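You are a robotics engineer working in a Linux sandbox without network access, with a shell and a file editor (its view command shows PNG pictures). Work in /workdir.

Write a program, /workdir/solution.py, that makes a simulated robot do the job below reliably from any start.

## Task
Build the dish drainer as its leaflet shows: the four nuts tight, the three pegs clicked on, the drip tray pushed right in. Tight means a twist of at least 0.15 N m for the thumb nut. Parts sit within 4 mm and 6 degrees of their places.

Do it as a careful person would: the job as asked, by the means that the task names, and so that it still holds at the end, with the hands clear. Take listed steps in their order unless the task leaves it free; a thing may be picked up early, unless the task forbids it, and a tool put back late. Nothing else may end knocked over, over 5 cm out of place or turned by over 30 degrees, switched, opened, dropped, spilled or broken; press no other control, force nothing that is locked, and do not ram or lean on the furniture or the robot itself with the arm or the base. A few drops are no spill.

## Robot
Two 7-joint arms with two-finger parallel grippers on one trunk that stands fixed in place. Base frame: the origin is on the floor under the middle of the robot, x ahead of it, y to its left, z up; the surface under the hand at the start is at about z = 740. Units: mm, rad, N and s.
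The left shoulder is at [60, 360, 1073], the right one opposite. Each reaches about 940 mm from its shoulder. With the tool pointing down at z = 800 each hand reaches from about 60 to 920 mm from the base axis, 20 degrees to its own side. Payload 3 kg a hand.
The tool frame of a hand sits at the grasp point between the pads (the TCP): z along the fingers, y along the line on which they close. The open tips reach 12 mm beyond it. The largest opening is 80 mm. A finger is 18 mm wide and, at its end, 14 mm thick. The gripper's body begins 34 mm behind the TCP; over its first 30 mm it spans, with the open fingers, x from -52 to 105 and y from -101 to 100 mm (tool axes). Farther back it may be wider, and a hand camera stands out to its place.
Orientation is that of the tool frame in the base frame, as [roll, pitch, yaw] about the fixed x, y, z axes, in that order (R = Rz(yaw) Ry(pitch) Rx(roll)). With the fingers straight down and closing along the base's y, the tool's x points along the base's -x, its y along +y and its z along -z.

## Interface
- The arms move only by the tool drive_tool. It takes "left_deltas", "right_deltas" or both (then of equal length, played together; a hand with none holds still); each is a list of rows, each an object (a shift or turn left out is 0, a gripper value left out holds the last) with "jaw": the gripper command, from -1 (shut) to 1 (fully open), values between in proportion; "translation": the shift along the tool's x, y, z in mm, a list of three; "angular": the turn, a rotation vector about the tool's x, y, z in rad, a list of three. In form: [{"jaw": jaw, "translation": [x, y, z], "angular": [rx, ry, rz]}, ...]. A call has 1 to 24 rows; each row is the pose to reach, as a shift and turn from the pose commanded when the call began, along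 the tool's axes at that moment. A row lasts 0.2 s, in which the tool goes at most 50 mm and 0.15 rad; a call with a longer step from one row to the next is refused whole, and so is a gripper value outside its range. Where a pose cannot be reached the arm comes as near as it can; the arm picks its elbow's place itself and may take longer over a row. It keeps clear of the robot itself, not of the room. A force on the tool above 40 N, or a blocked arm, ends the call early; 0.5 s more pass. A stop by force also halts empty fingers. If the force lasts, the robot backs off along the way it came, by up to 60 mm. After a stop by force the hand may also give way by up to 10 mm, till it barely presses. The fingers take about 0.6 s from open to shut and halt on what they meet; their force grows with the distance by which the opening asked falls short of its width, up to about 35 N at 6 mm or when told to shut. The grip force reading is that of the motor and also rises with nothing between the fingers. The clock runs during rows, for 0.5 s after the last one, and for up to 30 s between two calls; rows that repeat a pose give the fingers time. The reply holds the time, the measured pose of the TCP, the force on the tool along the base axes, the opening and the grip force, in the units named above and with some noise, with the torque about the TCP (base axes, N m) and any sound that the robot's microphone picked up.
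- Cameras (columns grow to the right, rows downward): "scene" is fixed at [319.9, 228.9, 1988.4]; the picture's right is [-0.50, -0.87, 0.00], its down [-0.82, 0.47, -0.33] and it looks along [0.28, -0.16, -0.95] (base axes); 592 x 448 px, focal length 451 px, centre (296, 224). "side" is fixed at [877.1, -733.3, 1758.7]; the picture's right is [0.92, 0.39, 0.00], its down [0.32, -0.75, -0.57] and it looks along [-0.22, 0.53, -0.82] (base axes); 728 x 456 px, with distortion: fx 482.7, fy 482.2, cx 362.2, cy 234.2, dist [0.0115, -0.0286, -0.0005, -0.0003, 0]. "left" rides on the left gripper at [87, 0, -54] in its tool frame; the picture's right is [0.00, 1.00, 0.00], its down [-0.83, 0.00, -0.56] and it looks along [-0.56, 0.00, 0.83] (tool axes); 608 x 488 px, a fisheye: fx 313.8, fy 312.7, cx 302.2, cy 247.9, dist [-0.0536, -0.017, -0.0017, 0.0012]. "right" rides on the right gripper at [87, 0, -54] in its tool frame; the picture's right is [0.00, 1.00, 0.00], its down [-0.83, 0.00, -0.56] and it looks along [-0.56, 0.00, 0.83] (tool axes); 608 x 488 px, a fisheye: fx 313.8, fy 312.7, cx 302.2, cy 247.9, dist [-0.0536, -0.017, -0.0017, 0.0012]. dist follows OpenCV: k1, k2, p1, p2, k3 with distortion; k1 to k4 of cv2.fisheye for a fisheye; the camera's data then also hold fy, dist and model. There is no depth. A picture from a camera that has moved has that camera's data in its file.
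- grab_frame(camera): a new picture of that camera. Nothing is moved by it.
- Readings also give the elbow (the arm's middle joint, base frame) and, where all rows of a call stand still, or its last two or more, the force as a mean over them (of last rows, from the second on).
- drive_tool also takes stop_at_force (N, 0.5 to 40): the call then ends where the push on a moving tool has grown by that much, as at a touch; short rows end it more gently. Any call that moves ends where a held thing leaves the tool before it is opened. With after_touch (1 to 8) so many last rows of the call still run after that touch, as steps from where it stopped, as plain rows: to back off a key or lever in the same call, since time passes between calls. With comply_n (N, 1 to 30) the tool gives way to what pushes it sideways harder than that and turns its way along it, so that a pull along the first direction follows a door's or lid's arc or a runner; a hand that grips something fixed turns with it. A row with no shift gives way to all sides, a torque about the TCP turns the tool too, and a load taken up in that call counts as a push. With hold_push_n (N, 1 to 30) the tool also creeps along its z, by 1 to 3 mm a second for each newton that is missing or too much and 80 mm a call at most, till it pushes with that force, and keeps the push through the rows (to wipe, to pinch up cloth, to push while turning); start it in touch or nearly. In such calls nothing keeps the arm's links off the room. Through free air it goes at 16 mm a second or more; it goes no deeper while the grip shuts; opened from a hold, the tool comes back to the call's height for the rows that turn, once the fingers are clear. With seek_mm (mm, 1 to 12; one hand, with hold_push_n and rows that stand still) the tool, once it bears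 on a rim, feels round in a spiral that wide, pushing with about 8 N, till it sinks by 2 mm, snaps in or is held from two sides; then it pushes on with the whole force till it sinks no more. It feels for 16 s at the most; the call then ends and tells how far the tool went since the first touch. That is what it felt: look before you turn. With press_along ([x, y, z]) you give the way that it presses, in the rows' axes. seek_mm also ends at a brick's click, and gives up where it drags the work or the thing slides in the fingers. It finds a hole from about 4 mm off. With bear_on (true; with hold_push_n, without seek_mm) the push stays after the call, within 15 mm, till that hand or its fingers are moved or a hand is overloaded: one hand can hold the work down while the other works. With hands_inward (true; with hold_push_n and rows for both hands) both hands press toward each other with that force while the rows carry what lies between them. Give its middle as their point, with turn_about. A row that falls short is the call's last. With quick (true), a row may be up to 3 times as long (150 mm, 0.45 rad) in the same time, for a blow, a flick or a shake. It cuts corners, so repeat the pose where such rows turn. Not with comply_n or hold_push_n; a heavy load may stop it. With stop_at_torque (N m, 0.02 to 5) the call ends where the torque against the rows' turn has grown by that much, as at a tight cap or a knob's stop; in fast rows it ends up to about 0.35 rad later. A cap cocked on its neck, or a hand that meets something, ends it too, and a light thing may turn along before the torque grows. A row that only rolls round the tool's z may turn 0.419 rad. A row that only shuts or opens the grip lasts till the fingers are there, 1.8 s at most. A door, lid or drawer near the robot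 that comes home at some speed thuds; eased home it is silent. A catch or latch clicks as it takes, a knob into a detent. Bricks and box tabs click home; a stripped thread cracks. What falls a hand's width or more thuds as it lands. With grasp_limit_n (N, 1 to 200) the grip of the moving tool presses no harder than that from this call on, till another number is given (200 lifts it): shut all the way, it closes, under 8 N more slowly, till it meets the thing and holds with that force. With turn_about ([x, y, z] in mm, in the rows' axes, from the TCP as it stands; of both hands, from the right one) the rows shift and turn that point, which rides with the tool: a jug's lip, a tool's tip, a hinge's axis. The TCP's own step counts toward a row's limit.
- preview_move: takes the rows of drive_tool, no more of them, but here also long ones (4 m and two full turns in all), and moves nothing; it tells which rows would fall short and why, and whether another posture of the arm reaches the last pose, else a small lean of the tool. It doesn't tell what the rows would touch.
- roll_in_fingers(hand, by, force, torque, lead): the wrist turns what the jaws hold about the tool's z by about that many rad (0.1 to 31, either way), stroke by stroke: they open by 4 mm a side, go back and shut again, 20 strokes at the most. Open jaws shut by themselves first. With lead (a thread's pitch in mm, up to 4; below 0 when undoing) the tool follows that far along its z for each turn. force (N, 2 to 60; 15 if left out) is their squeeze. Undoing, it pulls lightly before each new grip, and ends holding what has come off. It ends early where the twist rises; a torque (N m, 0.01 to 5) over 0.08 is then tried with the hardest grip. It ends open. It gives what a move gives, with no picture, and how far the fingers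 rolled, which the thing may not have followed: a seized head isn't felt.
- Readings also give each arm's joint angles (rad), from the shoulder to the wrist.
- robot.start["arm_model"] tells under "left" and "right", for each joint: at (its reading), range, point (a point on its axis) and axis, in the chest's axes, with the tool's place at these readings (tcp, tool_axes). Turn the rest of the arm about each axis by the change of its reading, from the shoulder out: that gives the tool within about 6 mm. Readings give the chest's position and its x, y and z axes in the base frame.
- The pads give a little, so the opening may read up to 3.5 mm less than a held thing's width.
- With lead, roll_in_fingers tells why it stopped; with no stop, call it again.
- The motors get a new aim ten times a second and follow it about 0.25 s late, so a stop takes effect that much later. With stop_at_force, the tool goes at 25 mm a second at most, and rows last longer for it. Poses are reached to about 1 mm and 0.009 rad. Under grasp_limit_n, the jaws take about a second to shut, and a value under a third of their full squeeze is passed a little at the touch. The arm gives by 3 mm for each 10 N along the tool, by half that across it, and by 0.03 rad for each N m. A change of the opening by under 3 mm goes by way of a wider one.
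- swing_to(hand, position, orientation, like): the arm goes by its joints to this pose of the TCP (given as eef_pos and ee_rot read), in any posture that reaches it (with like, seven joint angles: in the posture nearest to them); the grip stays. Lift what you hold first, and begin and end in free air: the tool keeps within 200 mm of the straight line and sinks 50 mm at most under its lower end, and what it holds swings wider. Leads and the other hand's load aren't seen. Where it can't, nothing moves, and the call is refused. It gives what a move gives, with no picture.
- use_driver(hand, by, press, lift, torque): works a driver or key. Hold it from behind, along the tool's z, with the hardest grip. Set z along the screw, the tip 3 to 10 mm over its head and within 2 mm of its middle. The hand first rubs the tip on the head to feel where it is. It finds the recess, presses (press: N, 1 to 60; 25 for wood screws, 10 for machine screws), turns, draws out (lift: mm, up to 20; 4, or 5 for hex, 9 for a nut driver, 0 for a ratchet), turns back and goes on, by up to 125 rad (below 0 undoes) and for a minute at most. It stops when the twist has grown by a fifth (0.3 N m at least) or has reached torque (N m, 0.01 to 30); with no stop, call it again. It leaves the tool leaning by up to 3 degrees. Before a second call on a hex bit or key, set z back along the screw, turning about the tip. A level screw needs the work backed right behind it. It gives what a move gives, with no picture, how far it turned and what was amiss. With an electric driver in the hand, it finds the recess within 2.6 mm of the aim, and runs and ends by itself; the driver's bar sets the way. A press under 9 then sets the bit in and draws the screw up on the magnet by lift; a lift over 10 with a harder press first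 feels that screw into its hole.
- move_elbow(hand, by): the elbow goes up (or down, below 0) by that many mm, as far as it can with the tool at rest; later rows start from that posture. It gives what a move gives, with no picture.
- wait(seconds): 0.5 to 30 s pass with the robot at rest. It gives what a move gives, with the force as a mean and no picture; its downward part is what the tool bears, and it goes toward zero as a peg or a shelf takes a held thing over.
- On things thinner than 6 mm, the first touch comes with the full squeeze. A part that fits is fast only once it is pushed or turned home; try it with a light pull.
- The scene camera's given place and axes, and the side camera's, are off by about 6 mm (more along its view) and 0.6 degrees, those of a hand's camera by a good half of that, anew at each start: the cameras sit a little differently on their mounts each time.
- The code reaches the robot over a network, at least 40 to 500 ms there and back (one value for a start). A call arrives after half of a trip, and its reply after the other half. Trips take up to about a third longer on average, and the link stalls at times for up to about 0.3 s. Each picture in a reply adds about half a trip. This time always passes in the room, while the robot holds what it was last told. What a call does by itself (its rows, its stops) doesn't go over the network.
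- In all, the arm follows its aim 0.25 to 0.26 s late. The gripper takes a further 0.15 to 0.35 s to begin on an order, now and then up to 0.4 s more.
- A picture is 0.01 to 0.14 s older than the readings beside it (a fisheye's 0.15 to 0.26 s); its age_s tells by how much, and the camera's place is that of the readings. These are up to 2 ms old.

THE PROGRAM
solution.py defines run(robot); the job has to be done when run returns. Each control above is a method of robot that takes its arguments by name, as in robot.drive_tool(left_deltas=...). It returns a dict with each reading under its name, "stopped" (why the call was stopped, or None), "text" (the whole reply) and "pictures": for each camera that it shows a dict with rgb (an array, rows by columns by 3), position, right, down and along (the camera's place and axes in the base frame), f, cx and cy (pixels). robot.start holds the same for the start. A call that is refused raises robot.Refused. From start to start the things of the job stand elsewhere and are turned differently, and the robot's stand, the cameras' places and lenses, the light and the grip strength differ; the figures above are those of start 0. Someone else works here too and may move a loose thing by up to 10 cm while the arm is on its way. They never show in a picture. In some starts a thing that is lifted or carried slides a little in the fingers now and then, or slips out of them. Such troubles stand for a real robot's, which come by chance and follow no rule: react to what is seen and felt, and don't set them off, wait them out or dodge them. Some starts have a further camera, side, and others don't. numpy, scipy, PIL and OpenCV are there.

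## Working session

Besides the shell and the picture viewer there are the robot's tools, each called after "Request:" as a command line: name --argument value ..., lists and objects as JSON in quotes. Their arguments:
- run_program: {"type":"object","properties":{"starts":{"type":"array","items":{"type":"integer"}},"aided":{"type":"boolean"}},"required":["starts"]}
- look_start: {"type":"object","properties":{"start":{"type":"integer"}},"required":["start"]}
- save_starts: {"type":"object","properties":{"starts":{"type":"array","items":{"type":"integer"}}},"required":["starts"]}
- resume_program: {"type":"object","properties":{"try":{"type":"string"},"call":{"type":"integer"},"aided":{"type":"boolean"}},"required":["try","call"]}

Start 0 reads:
time_s: 0.0
left_eef_pos: [600.9, 136.5, 1052.4]
left_ee_rot: [3.141, 0.0, 3.141]
left_wrist_force: [0.0, -0.3, -1.2]
left_moment: [0.02, -0.02, -0.02]
left_gripper_width: 80.1
left_finger_force: 0.1
left_joint angles: [0.312, 0.129, 0.084, 1.955, -0.012, 1.059, 0.401]
left_elbow: [175.1, 317.3, 1375.5]
right_eef_pos: [501.4, -303.1, 1060.1]
right_ee_rot: [-3.142, 0.0, -3.141]
right_wrist_force: [-0.8, -0.1, -0.5]
right_moment: [0.0, 0.0, 0.02]
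right_gripper_width: 79.8
right_finger_force: 0.0
right_joint angles: [0.04, -0.295, 0.084, 2.421, 0.028, 1.016, 0.105]
right_elbow: [44.9, -355.2, 1397.6]
chest position: [-0.0, 0.0, 1072.9]
chest axes: [[1.0, 0.0004, 0.0], [-0.0004, 1.0, 0.0], [0.0, 0.0, 1.0]]
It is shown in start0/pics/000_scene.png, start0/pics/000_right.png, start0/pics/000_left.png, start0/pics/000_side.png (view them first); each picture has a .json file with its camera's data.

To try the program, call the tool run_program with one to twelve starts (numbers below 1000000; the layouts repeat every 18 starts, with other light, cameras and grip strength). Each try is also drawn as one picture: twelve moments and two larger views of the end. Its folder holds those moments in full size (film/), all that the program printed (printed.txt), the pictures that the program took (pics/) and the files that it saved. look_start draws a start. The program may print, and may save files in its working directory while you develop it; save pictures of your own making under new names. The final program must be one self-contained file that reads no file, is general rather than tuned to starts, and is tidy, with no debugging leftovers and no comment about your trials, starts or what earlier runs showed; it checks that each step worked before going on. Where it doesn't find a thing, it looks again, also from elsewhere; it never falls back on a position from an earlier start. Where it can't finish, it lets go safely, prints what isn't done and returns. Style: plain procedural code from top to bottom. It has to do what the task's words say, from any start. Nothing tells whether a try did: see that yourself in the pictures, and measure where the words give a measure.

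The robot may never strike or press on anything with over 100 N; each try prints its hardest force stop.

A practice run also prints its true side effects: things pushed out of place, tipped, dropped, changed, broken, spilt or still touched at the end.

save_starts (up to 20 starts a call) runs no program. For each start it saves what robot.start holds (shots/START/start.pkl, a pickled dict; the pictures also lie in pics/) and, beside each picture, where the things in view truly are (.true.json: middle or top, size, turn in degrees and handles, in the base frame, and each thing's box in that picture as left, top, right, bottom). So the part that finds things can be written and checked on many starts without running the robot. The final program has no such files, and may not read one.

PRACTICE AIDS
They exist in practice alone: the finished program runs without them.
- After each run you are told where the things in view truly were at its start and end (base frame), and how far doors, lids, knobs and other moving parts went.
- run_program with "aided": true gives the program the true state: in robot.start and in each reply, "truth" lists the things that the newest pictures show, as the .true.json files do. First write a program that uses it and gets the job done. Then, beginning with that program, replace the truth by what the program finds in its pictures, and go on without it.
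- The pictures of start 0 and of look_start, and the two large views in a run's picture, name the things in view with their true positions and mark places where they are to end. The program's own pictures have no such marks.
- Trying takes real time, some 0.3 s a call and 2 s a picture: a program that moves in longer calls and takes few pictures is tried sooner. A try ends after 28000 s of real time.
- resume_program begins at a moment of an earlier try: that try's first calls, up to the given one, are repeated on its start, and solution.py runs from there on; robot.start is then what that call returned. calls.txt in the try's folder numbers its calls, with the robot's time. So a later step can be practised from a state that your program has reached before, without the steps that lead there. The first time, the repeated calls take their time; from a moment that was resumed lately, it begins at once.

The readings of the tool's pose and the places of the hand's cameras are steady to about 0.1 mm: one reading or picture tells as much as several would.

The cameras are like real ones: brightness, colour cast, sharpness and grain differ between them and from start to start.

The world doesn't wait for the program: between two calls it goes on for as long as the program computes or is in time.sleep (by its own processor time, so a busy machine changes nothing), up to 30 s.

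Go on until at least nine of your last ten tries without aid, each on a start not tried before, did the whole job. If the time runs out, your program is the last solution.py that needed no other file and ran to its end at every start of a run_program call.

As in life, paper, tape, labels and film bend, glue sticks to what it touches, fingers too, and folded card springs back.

```bash
cd /workdir; ls -laR . | head -50; for f in start0/pics/*.json; do echo $f; cat $f; echo; done; nproc; free -g; python3 -V; pip list 2>/dev/null
```

```text
.:
total 16
drwxr-xr-x  4 agent agent 4096 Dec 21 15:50 .
drwxr-xr-x 22 root  root  4096 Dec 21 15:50 ..
drwxr-xr-x  2 agent agent 4096 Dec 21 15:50 pics
drwxr-xr-x  3 agent agent 4096 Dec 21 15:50 start0

./pics:
total 8
drwxr-xr-x 2 agent agent 4096 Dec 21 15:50 .
drwxr-xr-x 4 agent agent 4096 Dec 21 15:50 ..

./start0:
total 12
drwxr-xr-x 3 agent agent 4096 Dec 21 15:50 .
drwxr-xr-x 4 agent agent 4096 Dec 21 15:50 ..
drwxr-xr-x 2 agent agent 4096 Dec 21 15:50 pics

./start0/pics:
total 1688
drwxr-xr-x 2 agent agent   4096 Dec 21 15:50 .
drwxr-xr-x 3 agent agent   4096 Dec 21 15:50 ..
-rw-r--r-- 1 agent agent    270 Jan  1  1970 000_left.json
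-rw-r--r-- 1 agent agent 388964 Jan  1  1970 000_left.png
-rw-r--r-- 1 agent agent    271 Jan  1  1970 000_right.json
-rw-r--r-- 1 agent agent 383544 Jan  1  1970 000_right.png
-rw-r--r-- 1 agent agent    195 Jan  1  1970 000_scene.json
-rw-r--r-- 1 agent agent 437005 Jan  1  1970 000_scene.png
-rw-r--r-- 1 agent agent    275 Jan  1  1970 000_side.json
-rw-r--r-- 1 agent agent 489363 Jan  1  1970 000_side.png
start0/pics/000_left.json
{"position": [514.4, 135.7, 1106.1], "right": [-0.0017, 1.0, 0.0004], "down": [0.8273, 0.0011, 0.5619], "along": [0.5619, 0.0012, -0.8273], "f": 313.8, "cx": 302.2, "cy": 247.9, "fy": 312.7, "dist": [-0.0536, -0.017, -0.0017, 0.0012], "model": "fisheye", "age_s": 0.189}
start0/pics/000_right.json
{"position": [414.7, -303.5, 1113.7], "right": [-0.0016, 1.0, 0.0005], "down": [0.8273, 0.0011, 0.5618], "along": [0.5618, 0.0012, -0.8273], "f": 313.8, "cx": 302.2, "cy": 247.9, "fy": 312.7, "dist": [-0.0536, -0.017, -0.0017, 0.0012], "model": "fisheye", "age_s": 0.231}
start0/pics/000_scene.json
{"position": [319.9, 228.9, 1988.4], "right": [-0.501, -0.8654, 0.0], "down": [-0.8182, 0.4737, -0.3258], "along": [0.282, -0.1632, -0.9454], "f": 451.0, "cx": 296.0, "cy": 224.0, "age_s": 0.054}
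start0/pics/000_side.json
{"position": [877.1, -733.3, 1758.7], "right": [0.9205, 0.3908, 0.0], "down": [0.3198, -0.7533, -0.5747], "along": [-0.2246, 0.529, -0.8183], "f": 482.7, "cx": 362.2, "cy": 234.2, "fy": 482.2, "dist": [0.0115, -0.0286, -0.0005, -0.0003, 0], "model": "radial", "age_s": 0.063}
2
               total        used        free      shared  buff/cache   available
Mem:               3           0           3           0           0           3
Swap:              0           0           0
Python 3.13.15
```

View /workdir/start0/pics/000_scene.png

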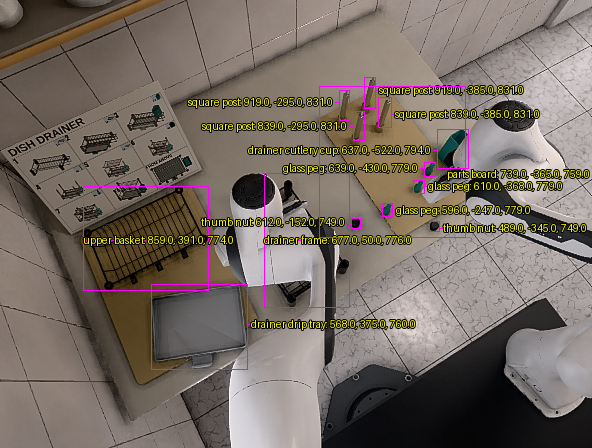

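View /workdir/start0/pics/000_right.png

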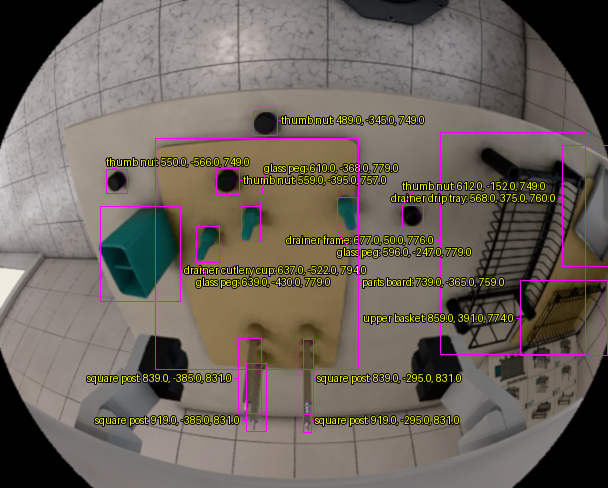

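View /workdir/start0/pics/000_left.png

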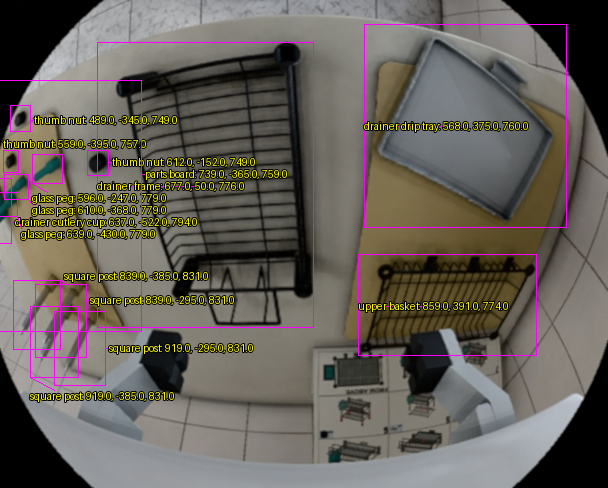

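View /workdir/start0/pics/000_side.png

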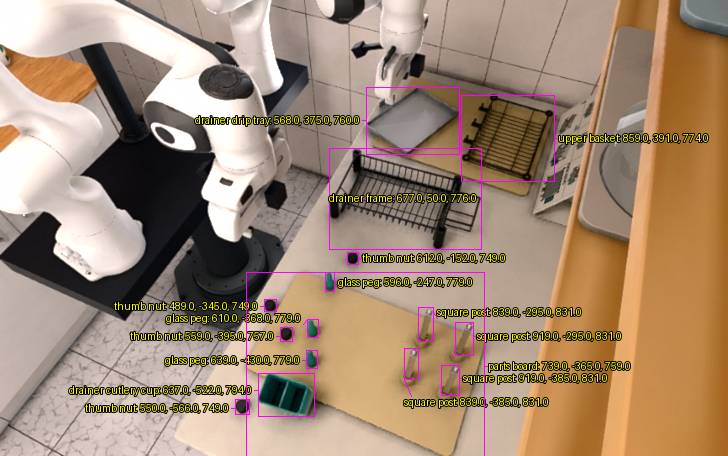

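Request:
save_starts --starts '[0,1,2,3,4,5,6,7,8,9,10,11,12,13,14,15,16,17]'

```text
shots/0: start.pkl, pics/000_scene.true.json, pics/000_right.true.json, pics/000_left.true.json, pics/000_side.true.json
shots/1: start.pkl, pics/000_scene.true.json, pics/000_right.true.json, pics/000_left.true.json, pics/000_side.true.json
shots/2: start.pkl, pics/000_scene.true.json, pics/000_right.true.json, pics/000_left.true.json, pics/000_side.true.json
shots/3: start.pkl, pics/000_scene.true.json, pics/000_right.true.json, pics/000_left.true.json, pics/000_side.true.json
shots/4: start.pkl, pics/000_scene.true.json, pics/000_right.true.json, pics/000_left.true.json, pics/000_side.true.json
shots/5: start.pkl, pics/000_scene.true.json, pics/000_right.true.json, pics/000_left.true.json, pics/000_side.true.json
shots/6: start.pkl, pics/000_scene.true.json, pics/000_right.true.json, pics/000_left.true.json, pics/000_side.true.json
shots/7: start.pkl, pics/000_scene.true.json, pics/000_right.true.json, pics/000_left.true.json, pics/000_side.true.json
shots/8: start.pkl, pics/000_scene.true.json, pics/000_right.true.json, pics/000_left.true.json, pics/000_side.true.json
shots/9: start.pkl, pics/000_scene.true.json, pics/000_right.true.json, pics/000_left.true.json, pics/000_side.true.json
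shots/10: start.pkl, pics/000_scene.true.json, pics/000_right.true.json, pics/000_left.true.json, pics/000_side.true.json
shots/11: start.pkl, pics/000_scene.true.json, pics/000_right.true.json, pics/000_left.true.json, pics/000_side.true.json
shots/12: start.pkl, pics/000_scene.true.json, pics/000_right.true.json, pics/000_left.true.json, pics/000_side.true.json
shots/13: start.pkl, pics/000_scene.true.json, pics/000_right.true.json, pics/000_left.true.json, pics/000_side.true.json
shots/14: start.pkl, pics/000_scene.true.json, pics/000_right.true.json, pics/000_left.true.json, pics/000_side.true.json
shots/15: start.pkl, pics/000_scene.true.json, pics/000_right.true.json, pics/000_left.true.json, pics/000_side.true.json
shots/16: start.pkl, pics/000_scene.true.json, pics/000_right.true.json, pics/000_left.true.json, pics/000_side.true.json
shots/17: start.pkl, pics/000_scene.true.json, pics/000_right.true.json, pics/000_left.true.json, pics/000_side.true.json
```

```bash
cd /workdir; ls -R shots/0; cat shots/0/pics/000_scene.true.json; echo; python3 -c "
import pickle
s=pickle.load(open('shots/0/start.pkl','rb'))
for k,v in s.items():
    if k=='pictures':
        for c,p in v.items(): print(c,{a:(b if a!='rgb' else b.shape) for a,b in p.items()})
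    else: print(k,v)
"; python3 -c "
import numpy,scipy,cv2,PIL;print(numpy.__version__,scipy.__version__,cv2.__version__,PIL.__version__)"; python3 -c "import matplotlib" ; python3 -c "import numba"; which gcc g++ cc
```

```text
shots/0:
pics
start.pkl

shots/0/pics:
000_left.json
000_left.png
000_left.true.json
000_right.json
000_right.png
000_right.true.json
000_scene.json
000_scene.png
000_scene.true.json
000_side.json
000_side.png
000_side.true.json
{"time_s": 0.0, "things": [{"name": "drainer frame", "centre": [677.0, 50.0, 776.0], "size": [362.0, 195.0, 72.0], "yaw": 3.0, "tilt": 0, "foot_top_z": [740.0, 812.0], "box": [264, 173, 349, 307]}, {"name": "drainer drip tray", "centre": [568.0, 375.0, 760.0], "size": [242.0, 202.0, 24.0], "yaw": -111.0, "tilt": 0, "foot_top_z": [748.0, 772.0], "box": [151, 284, 247, 369]}, {"name": "square post", "centre": [839.0, -295.0, 831.0], "size": [12.0, 12.0, 167.0], "yaw": -90.0, "tilt": 0, "foot_top_z": [748.0, 915.0], "box": [353, 111, 364, 140]}, {"name": "square post", "centre": [839.0, -385.0, 831.0], "size": [12.0, 12.0, 167.0], "yaw": -90.0, "tilt": 0, "foot_top_z": [748.0, 915.0], "box": [378, 97, 391, 127]}, {"name": "square post", "centre": [919.0, -295.0, 831.0], "size": [12.0, 12.0, 167.0], "yaw": -90.0, "tilt": 0, "foot_top_z": [748.0, 915.0], "box": [339, 90, 349, 120]}, {"name": "square post", "centre": [919.0, -385.0, 831.0], "size": [12.0, 12.0, 167.0], "yaw": -90.0, "tilt": 0, "foot_top_z": [748.0, 915.0], "box": [364, 77, 375, 108]}, {"name": "upper basket", "centre": [859.0, 391.0, 774.0], "size": [303.0, 210.0, 53.0], "yaw": -92.0, "tilt": 0, "foot_top_z": [748.0, 801.0], "box": [83, 186, 208, 290]}, {"name": "drainer cutlery cup", "centre": [637.0, -522.0, 794.0], "size": [57.0, 85.0, 100.0], "yaw": -84.0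, "tilt": 11, "foot_top_z": [740.0, 849.0], "box": [437, 129, 468, 168]}, {"name": "thumb nut", "centre": [612.0, -152.0, 749.0], "size": [26.0, 26.0, 19.0], "yaw": 13.0, "tilt": 0, "foot_top_z": [740.0, 759.0], "box": [351, 218, 360, 228]}, {"name": "thumb nut", "centre": [489.0, -345.0, 749.0], "size": [26.0, 26.0, 19.0], "yaw": -39.0, "tilt": 0, "foot_top_z": [740.0, 759.0], "box": [429, 221, 439, 231]}, {"name": "thumb nut", "centre": [559.0, -395.0, 757.0], "size": [26.0, 26.0, 19.0], "yaw": -90.0, "tilt": 0, "foot_top_z": [748.0, 767.0]}, {"name": "thumb nut", "centre": [550.0, -566.0, 749.0], "size": [26.0, 26.0, 19.0], "yaw": 132.0, "tilt": 0, "foot_top_z": [740.0, 759.0]}, {"name": "glass peg", "centre": [596.0, -247.0, 779.0], "size": [22.0, 22.0, 62.0], "yaw": -118.0, "tilt": 0, "foot_top_z": [748.0, 810.0], "box": [382, 203, 392, 216]}, {"name": "glass peg", "centre": [610.0, -368.0, 779.0], "size": [22.0, 22.0, 62.0], "yaw": 28.0, "tilt": 0, "foot_top_z": [748.0, 810.0], "box": [413, 180, 424, 193]}, {"name": "glass peg", "centre": [639.0, -430.0, 779.0], "size": [22.0, 22.0, 62.0], "yaw": -90.0, "tilt": 0, "foot_top_z": [748.0, 810.0], "box": [424, 162, 435, 176]}, {"name": "parts board", "centre": [739.0, -365.0, 759.0], "size": [260.0, 460.0, 38.0], "yaw": -90.0, "tilt": 0, "foot_top_z": [740.0, 778.0], "box": [319, 86, 465, 237]}]}
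stopped None
text time_s: 0.0
left_eef_pos: [600.9, 136.5, 1052.4]
left_ee_rot: [3.141, 0.0, 3.141]
left_wrist_force: [0.0, -0.3, -1.2]
left_moment: [0.02, -0.02, -0.02]
left_gripper_width: 80.1
left_finger_force: 0.1
left_joint angles: [0.312, 0.129, 0.084, 1.955, -0.012, 1.059, 0.401]
left_elbow: [175.1, 317.3, 1375.5]
right_eef_pos: [501.4, -303.1, 1060.1]
right_ee_rot: [-3.142, 0.0, -3.141]
right_wrist_force: [-0.8, -0.1, -0.5]
right_moment: [0.0, 0.0, 0.02]
right_gripper_width: 79.8
right_finger_force: 0.0
right_joint angles: [0.04, -0.295, 0.084, 2.421, 0.028, 1.016, 0.105]
right_elbow: [44.9, -355.2, 1397.6]
chest position: [-0.0, 0.0, 1072.9]
chest axes: [[1.0, 0.0004, 0.0], [-0.0004, 1.0, 0.0], [0.0, 0.0, 1.0]]
time_s 0.0
left_eef_pos [600.9, 136.5, 1052.4]
left_ee_rot [3.141, 0.0, 3.141]
left_wrist_force [0.0, -0.3, -1.2]
left_moment [0.02, -0.02, -0.02]
left_gripper_width 80.1
left_finger_force 0.1
left_joint angles [0.312, 0.129, 0.084, 1.955, -0.012, 1.059, 0.401]
left_elbow [175.1, 317.3, 1375.5]
right_eef_pos [501.4, -303.1, 1060.1]
right_ee_rot [-3.142, 0.0, -3.141]
right_wrist_force [-0.8, -0.1, -0.5]
right_moment [0.0, 0.0, 0.02]
right_gripper_width 79.8
right_finger_force 0.0
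right_joint angles [0.04, -0.295, 0.084, 2.421, 0.028, 1.016, 0.105]
right_elbow [44.9, -355.2, 1397.6]
chest position [-0.0, 0.0, 1072.9]
chest axes [[1.0, 0.0004, 0.0], [-0.0004, 1.0, 0.0], [0.0, 0.0, 1.0]]
scene {'position': array([ 319.9,  228.9, 1988.4]), 'right': array([-0.501 , -0.8654,  0.    ]), 'down': array([-0.8182,  0.4737, -0.3258]), 'along': array([ 0.282 , -0.1632, -0.9454]), 'f': 451.0, 'cx': 296.0, 'cy': 224.0, 'age_s': 0.054, 'rgb': (448, 592, 3)}
right {'position': array([ 414.7, -303.5, 1113.7]), 'right': array([-1.6e-03,  1.0e+00,  5.0e-04]), 'down': array([0.8273, 0.0011, 0.5618]), 'along': array([ 0.5618,  0.0012, -0.8273]), 'f': 313.8, 'cx': 302.2, 'cy': 247.9, 'fy': 312.7, 'dist': array([-0.0536, -0.017 , -0.0017,  0.0012]), 'model': 'fisheye', 'age_s': 0.231, 'rgb': (488, 608, 3)}
left {'position': array([ 514.4,  135.7, 1106.1]), 'right': array([-1.7e-03,  1.0e+00,  4.0e-04]), 'down': array([0.8273, 0.0011, 0.5619]), 'along': array([ 0.5619,  0.0012, -0.8273]), 'f': 313.8, 'cx': 302.2, 'cy': 247.9, 'fy': 312.7, 'dist': array([-0.0536, -0.017 , -0.0017,  0.0012]), 'model': 'fisheye', 'age_s': 0.189, 'rgb': (488, 608, 3)}
side {'position': array([ 877.1, -733.3, 1758.7]), 'right': array([0.9205, 0.3908, 0.    ]), 'down': array([ 0.3198, -0.7533, -0.5747]), 'along': array([-0.2246,  0.529 , -0.8183]), 'f': 482.7, 'cx': 362.2, 'cy': 234.2, 'fy': 482.2, 'dist': array([ 0.0115, -0.0286, -0.0005, -0.0003,  0.    ]), 'model': 'radial', 'age_s': 0.063, 'rgb': (456, 728, 3)}
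arm_model {'left': {'at': [0.31241, 0.12898, 0.08308, 1.95425, -0.01222, 1.05889, 0.40108], 'range': [[-2.86234, 2.86234], [-1.72788, 1.72788], [-2.86234, 2.86234], [0.10472, 3.03687], [-2.86234, 2.86234], [-0.57596, 3.12414], [-3.64774, 2.07694]], 'point': [[60.0, 360.0, 0.0], [60.0, 360.0, 0.0], [98.7, 347.5, 313.4], [174.1, 315.9, 302.8], [520.0, 170.5, 186.6], [520.0, 170.5, 186.6], [601.0, 136.2, 79.6]], 'axis': [[0.0, 0.0, -1.0], [0.3074, 0.9516, 0.0], [-0.1223, 0.0395, -0.9917], [0.3846, 0.923, -0.0107], [-0.8027, 0.3401, 0.4898], [0.3901, 0.9208, 0.0], [0.0001, 0.0, 1.0]], 'slides': [False, False, False, False, False, False, False], 'tcp': [601.0, 136.2, -20.4], 'tool_axes': [[-1.0, -0.0004, 0.0001], [-0.0004, 1.0, 0.0], [-0.0001, 0.0, -1.0]]}, 'right': {'at': [0.04014, -0.29548, 0.08343, 2.4206, 0.02845, 1.01561, 0.10437], 'range': [[-2.86234, 2.86234], [-1.72788, 1.72788], [-2.86234, 2.86234], [0.10472, 3.03687], [-2.86234, 2.86234], [-0.57596, 3.12414], [-3.64774, 2.07694]], 'point': [[60.0, -360.0, 0.0], [60.0, -360.0, 0.0], [-32.0, -363.7, 302.3], [46.3, -353.7, 326.2], [413.9, -312.6, 194.0], [413.9, -312.6, 194.0], [501.4, -303.4, 87.0]], 'axis': [[0.0, 0.0, 1.0], [-0.0401, 0.9992, 0.0], [-0.291, -0.0117, 0.9566], [-0.1196, 0.9925, -0.0242], [0.8452, 0.0889, -0.527], [-0.1047, 0.9945, 0.0], [0.0001, 0.0, -1.0]], 'slides': [False, False, False, False, False, False, False], 'tcp': [501.4, -303.4, -13.0], 'tool_axes': [[-1.0, -0.0004, -0.0001], [-0.0004, 1.0, 0.0], [0.0001, 0.0, -1.0]]}}
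2.3.5 1.16.1 4.12.0 12.3.0Traceback (most recent call last):
  File "<string>", line 1, in <module>
    import matplotlib
ModuleNotFoundError: No module named 'matplotlib'
Traceback (most recent call last):
  File "<string>", line 1, in <module>
    import numba
ModuleNotFoundError: No module named 'numba'
which: no gcc in (/usr/local/sbin:/usr/local/bin:/usr/sbin:/usr/bin:/sbin:/bin)
which: no g++ in (/usr/local/sbin:/usr/local/bin:/usr/sbin:/usr/bin:/sbin:/bin)
which: no cc in (/usr/local/sbin:/usr/local/bin:/usr/sbin:/usr/bin:/sbin:/bin)
```

```bash
cd /workdir; mkdir -p tools view; cat > tools/mont.py <<'E'
import sys
from PIL import Image, ImageDraw
def mont(files,out,cols=3,scale=1.0,crop=None,labels=None):
    ims=[Image.open(f).convert('RGB') if isinstance(f,str) else Image.fromarray(f) for f in files]
    if crop: ims=[i.crop(crop) for i in ims]
    ims=[i.resize((int(i.width*scale),int(i.height*scale)),Image.LANCZOS) for i in ims]
    w=max(i.width for i in ims);h=max(i.height for i in ims)
    rows=(len(ims)+cols-1)//cols
    M=Image.new('RGB',(w*cols,h*rows))
    for k,i in enumerate(ims):
        M.paste(i,((k%cols)*w,(k//cols)*h))
        l=labels[k] if labels else (files[k][-32:] if isinstance(files[k],str) else str(k))
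        ImageDraw.Draw(M).text(((k%cols)*w+3,(k//cols)*h+3),l,fill=(255,255,0))
    M.save(out)
if __name__=='__main__':
    mont(sys.argv[4:],sys.argv[1],int(sys.argv[2]),float(sys.argv[3]))
E
python3 tools/mont.py view/a.png 3 1 shots/{0,1,2,3,4,5,6,7,8}/pics/000_scene.png
python3 tools/mont.py view/b.png 3 1 shots/{9,10,11,12,13,14,15,16,17}/pics/000_scene.png
python3 - <<'E'
import json,pickle
for s in range(18):
    T={}
    for c in ['scene','left','right','side']:
        for t in json.load(open(f'shots/{s}/pics/000_{c}.true.json'))['things']:
            T[(t['name'],tuple(t['centre']))]=t
    st=pickle.load(open(f'shots/{s}/start.pkl','rb'))
    print('start',s,st['left_eef_pos'],st['right_eef_pos'],st['chest position'],st['chest axes'][0],list(st['pictures']))
    for k in sorted(T):
        t=T[k]
        if t['name'] in('thumb nut','glass peg','square post'): continue
        print('   ',t['name'],t['centre'],t['size'],t['yaw'],t['tilt'],t['foot_top_z'])
    for n in ('thumb nut','glass peg','square post'):
        print('   ',n,[(*map(int,t['centre']),int(t['yaw']),t['tilt']) for k,t in sorted(T.items()) if k[0]==n])
E
```

```text
start 0 [600.9, 136.5, 1052.4] [501.4, -303.1, 1060.1] [-0.0, 0.0, 1072.9] [1.0, 0.0004, 0.0] ['scene', 'right', 'left', 'side']
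    drainer cutlery cup [637.0, -522.0, 794.0] [57.0, 85.0, 100.0] -84.0 11 [740.0, 849.0]
    drainer drip tray [568.0, 375.0, 760.0] [242.0, 202.0, 24.0] -111.0 0 [748.0, 772.0]
    drainer frame [677.0, 50.0, 776.0] [362.0, 195.0, 72.0] 3.0 0 [740.0, 812.0]
    parts board [739.0, -365.0, 759.0] [260.0, 460.0, 38.0] -90.0 0 [740.0, 778.0]
    upper basket [859.0, 391.0, 774.0] [303.0, 210.0, 53.0] -92.0 0 [748.0, 801.0]
    thumb nut [(489, -345, 749, -39, 0), (550, -566, 749, 132, 0), (559, -395, 757, -90, 0), (612, -152, 749, 13, 0)]
    glass peg [(596, -247, 779, -118, 0), (610, -368, 779, 28, 0), (639, -430, 779, -90, 0)]
    square post [(839, -385, 831, -90, 0), (839, -295, 831, -90, 0), (919, -385, 831, -90, 0), (919, -295, 831, -90, 0)]
start 1 [595.9, 171.5, 1041.1] [478.9, -226.2, 1097.0] [0.1, -0.0, 1073.0] [1.0, 0.0, 0.0] ['scene', 'right', 'left', 'side']
    drainer cutlery cup [615.0, -283.0, 798.0] [57.0, 85.0, 100.0] 130.0 0 [748.0, 848.0]
    drainer drip tray [450.0, 382.0, 760.0] [242.0, 202.0, 24.0] -175.0 0 [748.0, 772.0]
    drainer frame [579.0, -3.0, 776.0] [362.0, 195.0, 72.0] -13.0 0 [740.0, 812.0]
    parts board [589.0, -315.0, 759.0] [260.0, 460.0, 38.0] -90.0 0 [740.0, 778.0]
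    upper basket [699.0, 413.0, 774.0] [303.0, 210.0, 53.0] -89.0 0 [748.0, 801.0]
    thumb nut [(331, -300, 749, 85, 0), (399, -262, 757, 88, 0), (441, -389, 757, -65, 0), (531, -519, 749, 27, 0)]
    glass peg [(497, -363, 779, 5, 0), (506, -245, 779, 178, 0), (516, -304, 779, 77, 0)]
    square post [(689, -335, 831, -90, 0), (689, -245, 831, -90, 0), (769, -335, 831, -90, 0), (769, -245, 831, -90, 0)]
start 2 [556.6, 154.8, 1011.5] [317.1, -692.0, 1100.0] [0.1, 0.0, 1072.9] [1.0, 0.0004, 0.0] ['scene', 'right', 'left', 'side']
    drainer cutlery cup [937.0, -462.0, 798.0] [57.0, 85.0, 100.0] 73.0 0 [748.0, 848.0]
    drainer drip tray [613.0, 280.0, 760.0] [242.0, 202.0, 24.0] 4.0 0 [748.0, 772.0]
    drainer frame [686.0, -27.0, 776.0] [362.0, 195.0, 72.0] 18.0 0 [740.0, 812.0]
    parts board [738.0, 375.0, 744.0] [350.0, 460.0, 8.0] -87.0 0 [740.0, 748.0]
    upper basket [858.0, 381.0, 774.0] [303.0, 210.0, 53.0] -87.0 0 [748.0, 801.0]
    thumb nut [(486, -351, 749, -83, 0), (528, -447, 757, 28, 0), (568, -376, 757, -104, 0), (607, -213, 749, -100, 0)]
    glass peg [(658, -342, 779, -132, 0), (688, -436, 779, 171, 0), (688, -271, 779, -52, 0)]
    square post [(839, -385, 831, -90, 0), (839, -295, 831, -90, 0), (919, -385, 831, -90, 0), (919, -295, 831, -90, 0)]
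start 3 [523.6, 145.4, 1100.4] [506.0, -305.9, 1074.7] [-0.0, 0.2, 1073.1] [1.0, 0.0004, 0.0] ['scene', 'right', 'left', 'side']
    drainer cutlery cup [669.0, -464.0, 798.0] [57.0, 85.0, 100.0] -3.0 0 [748.0, 848.0]
    drainer drip tray [454.0, 377.0, 760.0] [242.0, 202.0, 24.0] -85.0 0 [748.0, 772.0]
    drainer frame [578.0, -35.0, 776.0] [362.0, 195.0, 72.0] 26.0 0 [740.0, 812.0]
    parts board [589.0, -365.0, 759.0] [260.0, 460.0, 38.0] -90.0 0 [740.0, 778.0]
    upper basket [694.0, 397.0, 774.0] [303.0, 210.0, 53.0] -85.0 0 [748.0, 801.0]
    thumb nut [(317, -305, 749, -75, 0), (377, -276, 757, 175, 0), (389, -329, 757, -32, 0), (393, -398, 757, 98, 0)]
    glass peg [(489, -360, 779, -90, 0), (504, -253, 779, -75, 0), (513, -422, 779, -117, 0)]
    square post [(689, -385, 831, -90, 0), (689, -295, 831, -90, 0), (769, -385, 831, -90, 0), (769, -295, 831, -90, 0)]
start 4 [549.0, 107.0, 1086.7] [314.0, -694.5, 1076.3] [-0.0, -0.1, 1073.1] [1.0, 0.0004, 0.0] ['scene', 'right', 'left', 'side']
    drainer cutlery cup [889.0, -438.0, 790.0] [57.0, 85.0, 100.0] 136.0 0 [740.0, 840.0]
    drainer drip tray [411.0, 355.0, 760.0] [242.0, 202.0, 24.0] 79.0 0 [748.0, 772.0]
    drainer frame [600.0, -6.0, 776.0] [362.0, 195.0, 72.0] -29.0 0 [740.0, 812.0]
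    parts board [570.0, 378.0, 744.0] [350.0, 460.0, 8.0] -92.0 0 [740.0, 748.0]
    upper basket [690.0, 375.0, 774.0] [303.0, 210.0, 53.0] -92.0 0 [748.0, 801.0]
    thumb nut [(344, -201, 749, 85, 0), (353, -311, 755, 36, 35), (374, -539, 749, -11, 0), (428, -490, 757, -101, 0)]
    glass peg [(460, -401, 779, 155, 0), (489, -360, 779, -90, 0), (545, -293, 779, 3, 0)]
    square post [(689, -385, 831, -90, 0), (689, -295, 831, -90, 0), (769, -385, 831, -90, 0), (769, -295, 831, -90, 0)]
start 5 [408.0, 44.2, 1109.8] [475.2, -335.8, 1091.5] [0.1, 0.1, 1073.0] [1.0, 0.0004, 0.0] ['scene', 'right', 'left', 'side']
    drainer cutlery cup [846.0, -327.0, 790.0] [57.0, 85.0, 100.0] 127.0 0 [740.0, 840.0]
    drainer drip tray [389.0, 384.0, 760.0] [242.0, 202.0, 24.0] 68.0 0 [748.0, 772.0]
    drainer frame [730.0, -44.0, 776.0] [362.0, 195.0, 72.0] 19.0 0 [740.0, 812.0]
    parts board [525.0, -377.0, 759.0] [260.0, 460.0, 38.0] -91.0 0 [740.0, 778.0]
    upper basket [645.0, 355.0, 774.0] [303.0, 210.0, 53.0] -93.0 0 [748.0, 801.0]
    thumb nut [(287, -390, 754, 158, 27), (304, -345, 757, 88, 0), (357, -127, 749, -100, 0), (375, -468, 757, -47, 0)]
    glass peg [(459, -323, 779, -74, 0), (462, -385, 779, 104, 0), (466, -461, 779, -171, 0)]
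    square post [(625, -399, 831, -91, 0), (627, -309, 831, -91, 0), (705, -401, 831, -91, 0), (707, -311, 831, -91, 0)]
start 6 [615.4, 226.6, 1024.2] [348.1, -665.5, 1033.3] [0.2, 0.0, 1072.9] [1.0, 0.0004, 0.0] ['scene', 'right', 'left', 'side']
    drainer cutlery cup [682.0, -427.0, 798.0] [57.0, 85.0, 100.0] -66.0 0 [748.0, 848.0]
    drainer drip tray [413.0, 433.0, 760.0] [242.0, 202.0, 24.0] -173.0 0 [748.0, 772.0]
    drainer frame [538.0, 65.0, 776.0] [362.0, 195.0, 72.0] 27.0 0 [740.0, 812.0]
    parts board [570.0, 445.0, 744.0] [350.0, 460.0, 8.0] -95.0 0 [740.0, 748.0]
    upper basket [690.0, 435.0, 774.0] [303.0, 210.0, 53.0] -95.0 0 [748.0, 801.0]
    thumb nut [(340, -313, 749, -62, 0), (361, -151, 749, -107, 0), (368, -405, 757, -124, 0), (409, -290, 757, -90, 0)]
    glass peg [(475, -280, 779, -100, 0), (482, -400, 779, -12, 0), (509, -143, 771, -83, 0)]
    square post [(689, -335, 831, -90, 0), (689, -245, 831, -90, 0), (769, -335, 831, -90, 0), (769, -245, 831, -90, 0)]
start 7 [532.7, 131.3, 1075.0] [539.3, -244.1, 1076.0] [0.2, -0.0, 1073.1] [1.0, 0.0, 0.0] ['scene', 'right', 'left', 'side']
    drainer cutlery cup [851.0, -31.0, 790.0] [57.0, 85.0, 100.0] -1.0 0 [740.0, 840.0]
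    drainer drip tray [398.0, 505.0, 760.0] [242.0, 202.0, 24.0] -15.0 0 [748.0, 772.0]
    drainer frame [480.0, 21.0, 776.0] [362.0, 195.0, 72.0] 172.0 0 [740.0, 812.0]
    parts board [539.0, -265.0, 759.0] [260.0, 460.0, 38.0] -90.0 0 [740.0, 778.0]
    upper basket [662.0, 467.0, 774.0] [303.0, 210.0, 53.0] -90.0 0 [748.0, 801.0]
    thumb nut [(284, -253, 749, -36, 0), (289, -314, 749, -136, 0), (295, -427, 749, -7, 0), (299, -148, 754, 168, 25)]
    glass peg [(375, -354, 779, -117, 0), (471, -260, 779, -94, 0), (473, -202, 779, -88, 0)]
    square post [(639, -285, 831, -90, 0), (639, -195, 831, -90, 0), (719, -285, 831, -90, 0), (719, -195, 831, -90, 0)]
start 8 [642.9, 161.0, 1089.9] [460.3, -293.6, 1032.9] [0.1, -0.1, 1072.7] [1.0, 0.0004, 0.0] ['scene', 'right', 'left', 'side']
    drainer cutlery cup [792.0, -131.0, 790.0] [57.0, 85.0, 100.0] 55.0 0 [740.0, 840.0]
    drainer drip tray [479.0, 441.0, 760.0] [242.0, 202.0, 24.0] -97.0 0 [748.0, 772.0]
    drainer frame [690.0, 51.0, 776.0] [362.0, 195.0, 72.0] -5.0 0 [740.0, 812.0]
    parts board [639.0, -365.0, 759.0] [260.0, 460.0, 38.0] -90.0 0 [740.0, 778.0]
    upper basket [759.0, 365.0, 774.0] [303.0, 210.0, 53.0] -90.0 0 [748.0, 801.0]
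    thumb nut [(392, -361, 749, 139, 0), (393, -202, 749, -26, 0), (430, -542, 749, -6, 0), (449, -400, 757, -57, 0)]
    glass peg [(508, -408, 779, -27, 0), (515, -296, 779, 167, 0), (524, -340, 779, 140, 0)]
    square post [(739, -385, 831, -90, 0), (739, -295, 831, -90, 0), (819, -385, 831, -90, 0), (819, -295, 831, -90, 0)]
start 9 [541.7, 250.1, 1029.2] [601.8, -283.1, 1052.4] [-0.0, -0.1, 1073.0] [1.0, 0.0, 0.0] ['scene', 'right', 'left', 'side']
    drainer cutlery cup [496.0, -205.0, 798.0] [57.0, 85.0, 100.0] 27.0 0 [748.0, 848.0]
    drainer drip tray [356.0, 390.0, 760.0] [242.0, 202.0, 24.0] -81.0 0 [748.0, 772.0]
    drainer frame [634.0, 22.0, 776.0] [362.0, 195.0, 72.0] 179.0 0 [740.0, 812.0]
    parts board [545.0, -332.0, 759.0] [260.0, 460.0, 38.0] -88.0 0 [740.0, 778.0]
    upper basket [655.0, 460.0, 774.0] [303.0, 210.0, 53.0] -84.0 0 [748.0, 801.0]
    thumb nut [(282, -205, 749, 88, 0), (307, -353, 754, 102, 27), (312, -116, 749, -11, 0), (340, -421, 757, -54, 0)]
    glass peg [(413, -325, 779, -175, 0), (417, -403, 779, 25, 0), (423, -133, 771, -80, 0)]
    square post [(643, -260, 831, -88, 0), (646, -349, 831, -88, 0), (723, -257, 831, -88, 0), (726, -347, 831, -88, 0)]
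start 10 [602.4, 308.7, 1072.8] [594.9, -258.4, 1011.2] [0.1, -0.0, 1073.1] [1.0, 0.0004, 0.0] ['scene', 'right', 'left', 'side']
    drainer cutlery cup [517.0, -305.0, 798.0] [57.0, 85.0, 100.0] 10.0 0 [748.0, 848.0]
    drainer drip tray [415.0, 489.0, 760.0] [242.0, 202.0, 24.0] -88.0 0 [748.0, 772.0]
    drainer frame [736.0, 56.0, 776.0] [362.0, 195.0, 72.0] 2.0 0 [740.0, 812.0]
    parts board [539.0, -265.0, 759.0] [260.0, 460.0, 38.0] -90.0 0 [740.0, 778.0]
    upper basket [655.0, 499.0, 774.0] [303.0, 210.0, 53.0] -88.0 0 [748.0, 801.0]
    thumb nut [(294, -202, 753, -90, 90), (332, -385, 757, -86, 0), (389, -253, 757, 106, 0), (415, -83, 749, -102, 0)]
    glass peg [(422, -336, 779, -66, 0), (447, -78, 750, -80, 97), (456, -205, 779, -134, 0)]
    square post [(639, -285, 831, -90, 0), (639, -195, 831, -90, 0), (719, -285, 831, -90, 0), (719, -195, 831, -90, 0)]
start 11 [405.4, 65.5, 1087.9] [453.1, -373.7, 1024.0] [-0.2, 0.1, 1073.0] [1.0, 0.0004, 0.0] ['scene', 'right', 'left', 'side']
    drainer cutlery cup [795.0, -521.0, 798.0] [57.0, 85.0, 100.0] 66.0 0 [748.0, 848.0]
    drainer drip tray [448.0, 346.0, 760.0] [242.0, 202.0, 24.0] -94.0 0 [748.0, 772.0]
    drainer frame [685.0, -100.0, 776.0] [362.0, 195.0, 72.0] -10.0 0 [740.0, 812.0]
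    parts board [589.0, -415.0, 759.0] [260.0, 460.0, 38.0] -90.0 0 [740.0, 778.0]
    upper basket [689.0, 330.0, 774.0] [303.0, 210.0, 53.0] -94.0 0 [748.0, 801.0]
    thumb nut [(337, -350, 749, -175, 0), (383, -443, 757, -169, 0), (391, -583, 749, -179, 0), (414, -199, 749, 144, 0)]
    glass peg [(416, -497, 779, 123, 0), (416, -368, 779, -54, 0), (510, -393, 779, 50, 0)]
    square post [(689, -435, 831, -90, 0), (689, -345, 831, -90, 0), (769, -435, 831, -90, 0), (769, -345, 831, -90, 0)]
start 12 [544.6, 14.7, 1082.8] [527.1, -429.2, 1044.8] [0.1, -0.0, 1073.1] [1.0, 0.0004, 0.0] ['scene', 'right', 'left', 'side']
    drainer cutlery cup [523.0, -349.0, 798.0] [57.0, 85.0, 100.0] 154.0 0 [748.0, 848.0]
    drainer drip tray [383.0, 348.0, 760.0] [242.0, 202.0, 24.0] -92.0 0 [748.0, 772.0]
    drainer frame [502.0, -79.0, 776.0] [362.0, 195.0, 72.0] -22.0 0 [740.0, 812.0]
    parts board [540.0, -409.0, 759.0] [260.0, 460.0, 38.0] -90.0 0 [740.0, 778.0]
    upper basket [624.0, 340.0, 774.0] [303.0, 210.0, 53.0] -92.0 0 [748.0, 801.0]
    thumb nut [(322, -405, 757, -170, 0), (337, -292, 757, -147, 0), (391, -450, 757, -177, 0), (448, -595, 749, -39, 0)]
    glass peg [(425, -354, 779, -164, 0), (445, -432, 779, 44, 0), (507, -461, 779, -176, 0)]
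    square post [(640, -430, 831, -90, 0), (641, -340, 831, -90, 0), (720, -430, 831, -90, 0), (721, -340, 831, -90, 0)]
start 13 [526.0, 194.9, 1063.4] [532.7, -198.9, 1114.0] [0.0, -0.2, 1073.1] [1.0, 0.0, 0.0] ['scene', 'right', 'left', 'side']
    drainer cutlery cup [715.0, -87.0, 790.0] [57.0, 85.0, 100.0] 178.0 0 [740.0, 840.0]
    drainer drip tray [369.0, 443.0, 760.0] [242.0, 202.0, 24.0] -91.0 0 [748.0, 772.0]
    drainer frame [616.0, 94.0, 776.0] [362.0, 195.0, 72.0] 7.0 0 [740.0, 812.0]
    parts board [539.0, -265.0, 759.0] [260.0, 460.0, 38.0] -90.0 0 [740.0, 778.0]
    upper basket [623.0, 537.0, 774.0] [303.0, 210.0, 53.0] -78.0 0 [748.0, 801.0]
    thumb nut [(271, -261, 749, 114, 0), (326, -441, 749, 154, 0), (330, -244, 757, -92, 0), (381, -193, 757, 147, 0)]
    glass peg [(412, -243, 779, -131, 0), (419, -333, 779, -15, 0), (468, -113, 771, 145, 0)]
    square post [(639, -285, 831, -90, 0), (639, -195, 831, -90, 0), (719, -285, 831, -90, 0), (719, -195, 831, -90, 0)]
start 14 [584.4, 118.3, 1097.9] [389.9, -369.6, 1032.3] [0.1, 0.2, 1072.9] [1.0, 0.0004, 0.0] ['scene', 'right', 'left', 'side']
    drainer cutlery cup [852.0, -295.0, 790.0] [57.0, 85.0, 100.0] 139.0 0 [740.0, 840.0]
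    drainer drip tray [365.0, 264.0, 760.0] [242.0, 202.0, 24.0] -178.0 0 [748.0, 772.0]
    drainer frame [471.0, -109.0, 776.0] [362.0, 195.0, 72.0] 3.0 0 [740.0, 812.0]
    parts board [539.0, -365.0, 759.0] [260.0, 460.0, 38.0] -90.0 0 [740.0, 778.0]
    upper basket [636.0, 330.0, 774.0] [303.0, 210.0, 53.0] -88.0 0 [748.0, 801.0]
    thumb nut [(311, -321, 757, 53, 0), (318, -426, 757, -136, 0), (335, -254, 757, -145, 0), (471, -551, 749, -65, 0)]
    glass peg [(442, -314, 779, 29, 0), (476, -403, 779, 56, 0), (511, -270, 779, 60, 0)]
    square post [(639, -385, 831, -90, 0), (639, -295, 831, -90, 0), (719, -385, 831, -90, 0), (719, -295, 831, -90, 0)]
start 15 [543.6, 219.2, 1052.1] [344.5, -668.6, 1010.3] [0.1, -0.1, 1073.1] [1.0, 0.0004, 0.0] ['scene', 'right', 'left', 'side']
    drainer cutlery cup [893.0, -305.0, 795.0] [57.0, 85.0, 100.0] -88.0 8 [740.0, 851.0]
    drainer drip tray [484.0, 439.0, 760.0] [242.0, 202.0, 24.0] -92.0 0 [748.0, 772.0]
    drainer frame [589.0, 89.0, 776.0] [362.0, 195.0, 72.0] 163.0 0 [740.0, 812.0]
    parts board [605.0, 435.0, 744.0] [350.0, 460.0, 8.0] -92.0 0 [740.0, 748.0]
    upper basket [724.0, 432.0, 774.0] [303.0, 210.0, 53.0] -92.0 0 [748.0, 801.0]
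    thumb nut [(389, -297, 749, -64, 0), (424, -353, 757, 46, 0), (449, -189, 757, 134, 0), (472, -411, 757, 116, 0)]
    glass peg [(543, -265, 779, 167, 0), (572, -369, 779, -94, 0), (594, -238, 779, -5, 0)]
    square post [(739, -335, 831, -90, 0), (739, -245, 831, -90, 0), (819, -335, 831, -90, 0), (819, -245, 831, -90, 0)]
start 16 [619.6, 136.1, 1013.7] [584.4, -343.7, 1039.6] [-0.1, -0.1, 1072.8] [1.0, 0.0004, 0.0] ['scene', 'right', 'left', 'side']
    drainer cutlery cup [423.0, -633.0, 790.0] [57.0, 85.0, 100.0] 79.0 0 [740.0, 840.0]
    drainer drip tray [432.0, 234.0, 760.0] [242.0, 202.0, 24.0] -103.0 0 [748.0, 772.0]
    drainer frame [665.0, -70.0, 776.0] [362.0, 195.0, 72.0] -170.0 0 [740.0, 812.0]
    parts board [589.0, -415.0, 759.0] [260.0, 460.0, 38.0] -90.0 0 [740.0, 778.0]
    upper basket [711.0, 330.0, 774.0] [303.0, 210.0, 53.0] -89.0 0 [748.0, 801.0]
    thumb nut [(340, -473, 749, 8, 0), (367, -231, 749, 150, 0), (405, -345, 757, -175, 0), (409, -445, 757, -90, 0)]
    glass peg [(426, -182, 771, -159, 0), (474, -450, 779, 96, 0), (515, -328, 779, -36, 0)]
    square post [(689, -435, 831, -90, 0), (689, -345, 831, -90, 0), (769, -435, 831, -90, 0), (769, -345, 831, -90, 0)]
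start 17 [523.3, 165.1, 1100.6] [329.6, -681.7, 1062.5] [0.1, 0.1, 1073.0] [1.0, 0.0004, 0.0] ['scene', 'right', 'left', 'side']
    drainer cutlery cup [935.0, -300.0, 790.0] [57.0, 85.0, 100.0] 24.0 0 [740.0, 840.0]
    drainer drip tray [441.0, 365.0, 760.0] [242.0, 202.0, 24.0] -90.0 0 [748.0, 772.0]
    drainer frame [629.0, -8.0, 776.0] [362.0, 195.0, 72.0] 11.0 0 [740.0, 812.0]
    parts board [582.0, 410.0, 744.0] [350.0, 460.0, 8.0] -93.0 0 [740.0, 748.0]
    upper basket [702.0, 404.0, 774.0] [303.0, 210.0, 53.0] -93.0 0 [748.0, 801.0]
    thumb nut [(323, -261, 749, -83, 0), (339, -333, 749, 32, 0), (397, -426, 757, -57, 0), (430, -248, 757, 168, 0)]
    glass peg [(455, -325, 779, -149, 0), (483, -214, 779, -177, 0), (525, -385, 779, -36, 0)]
    square post [(689, -335, 831, -90, 0), (689, -245, 831, -90, 0), (769, -335, 831, -90, 0), (769, -245, 831, -90, 0)]
```

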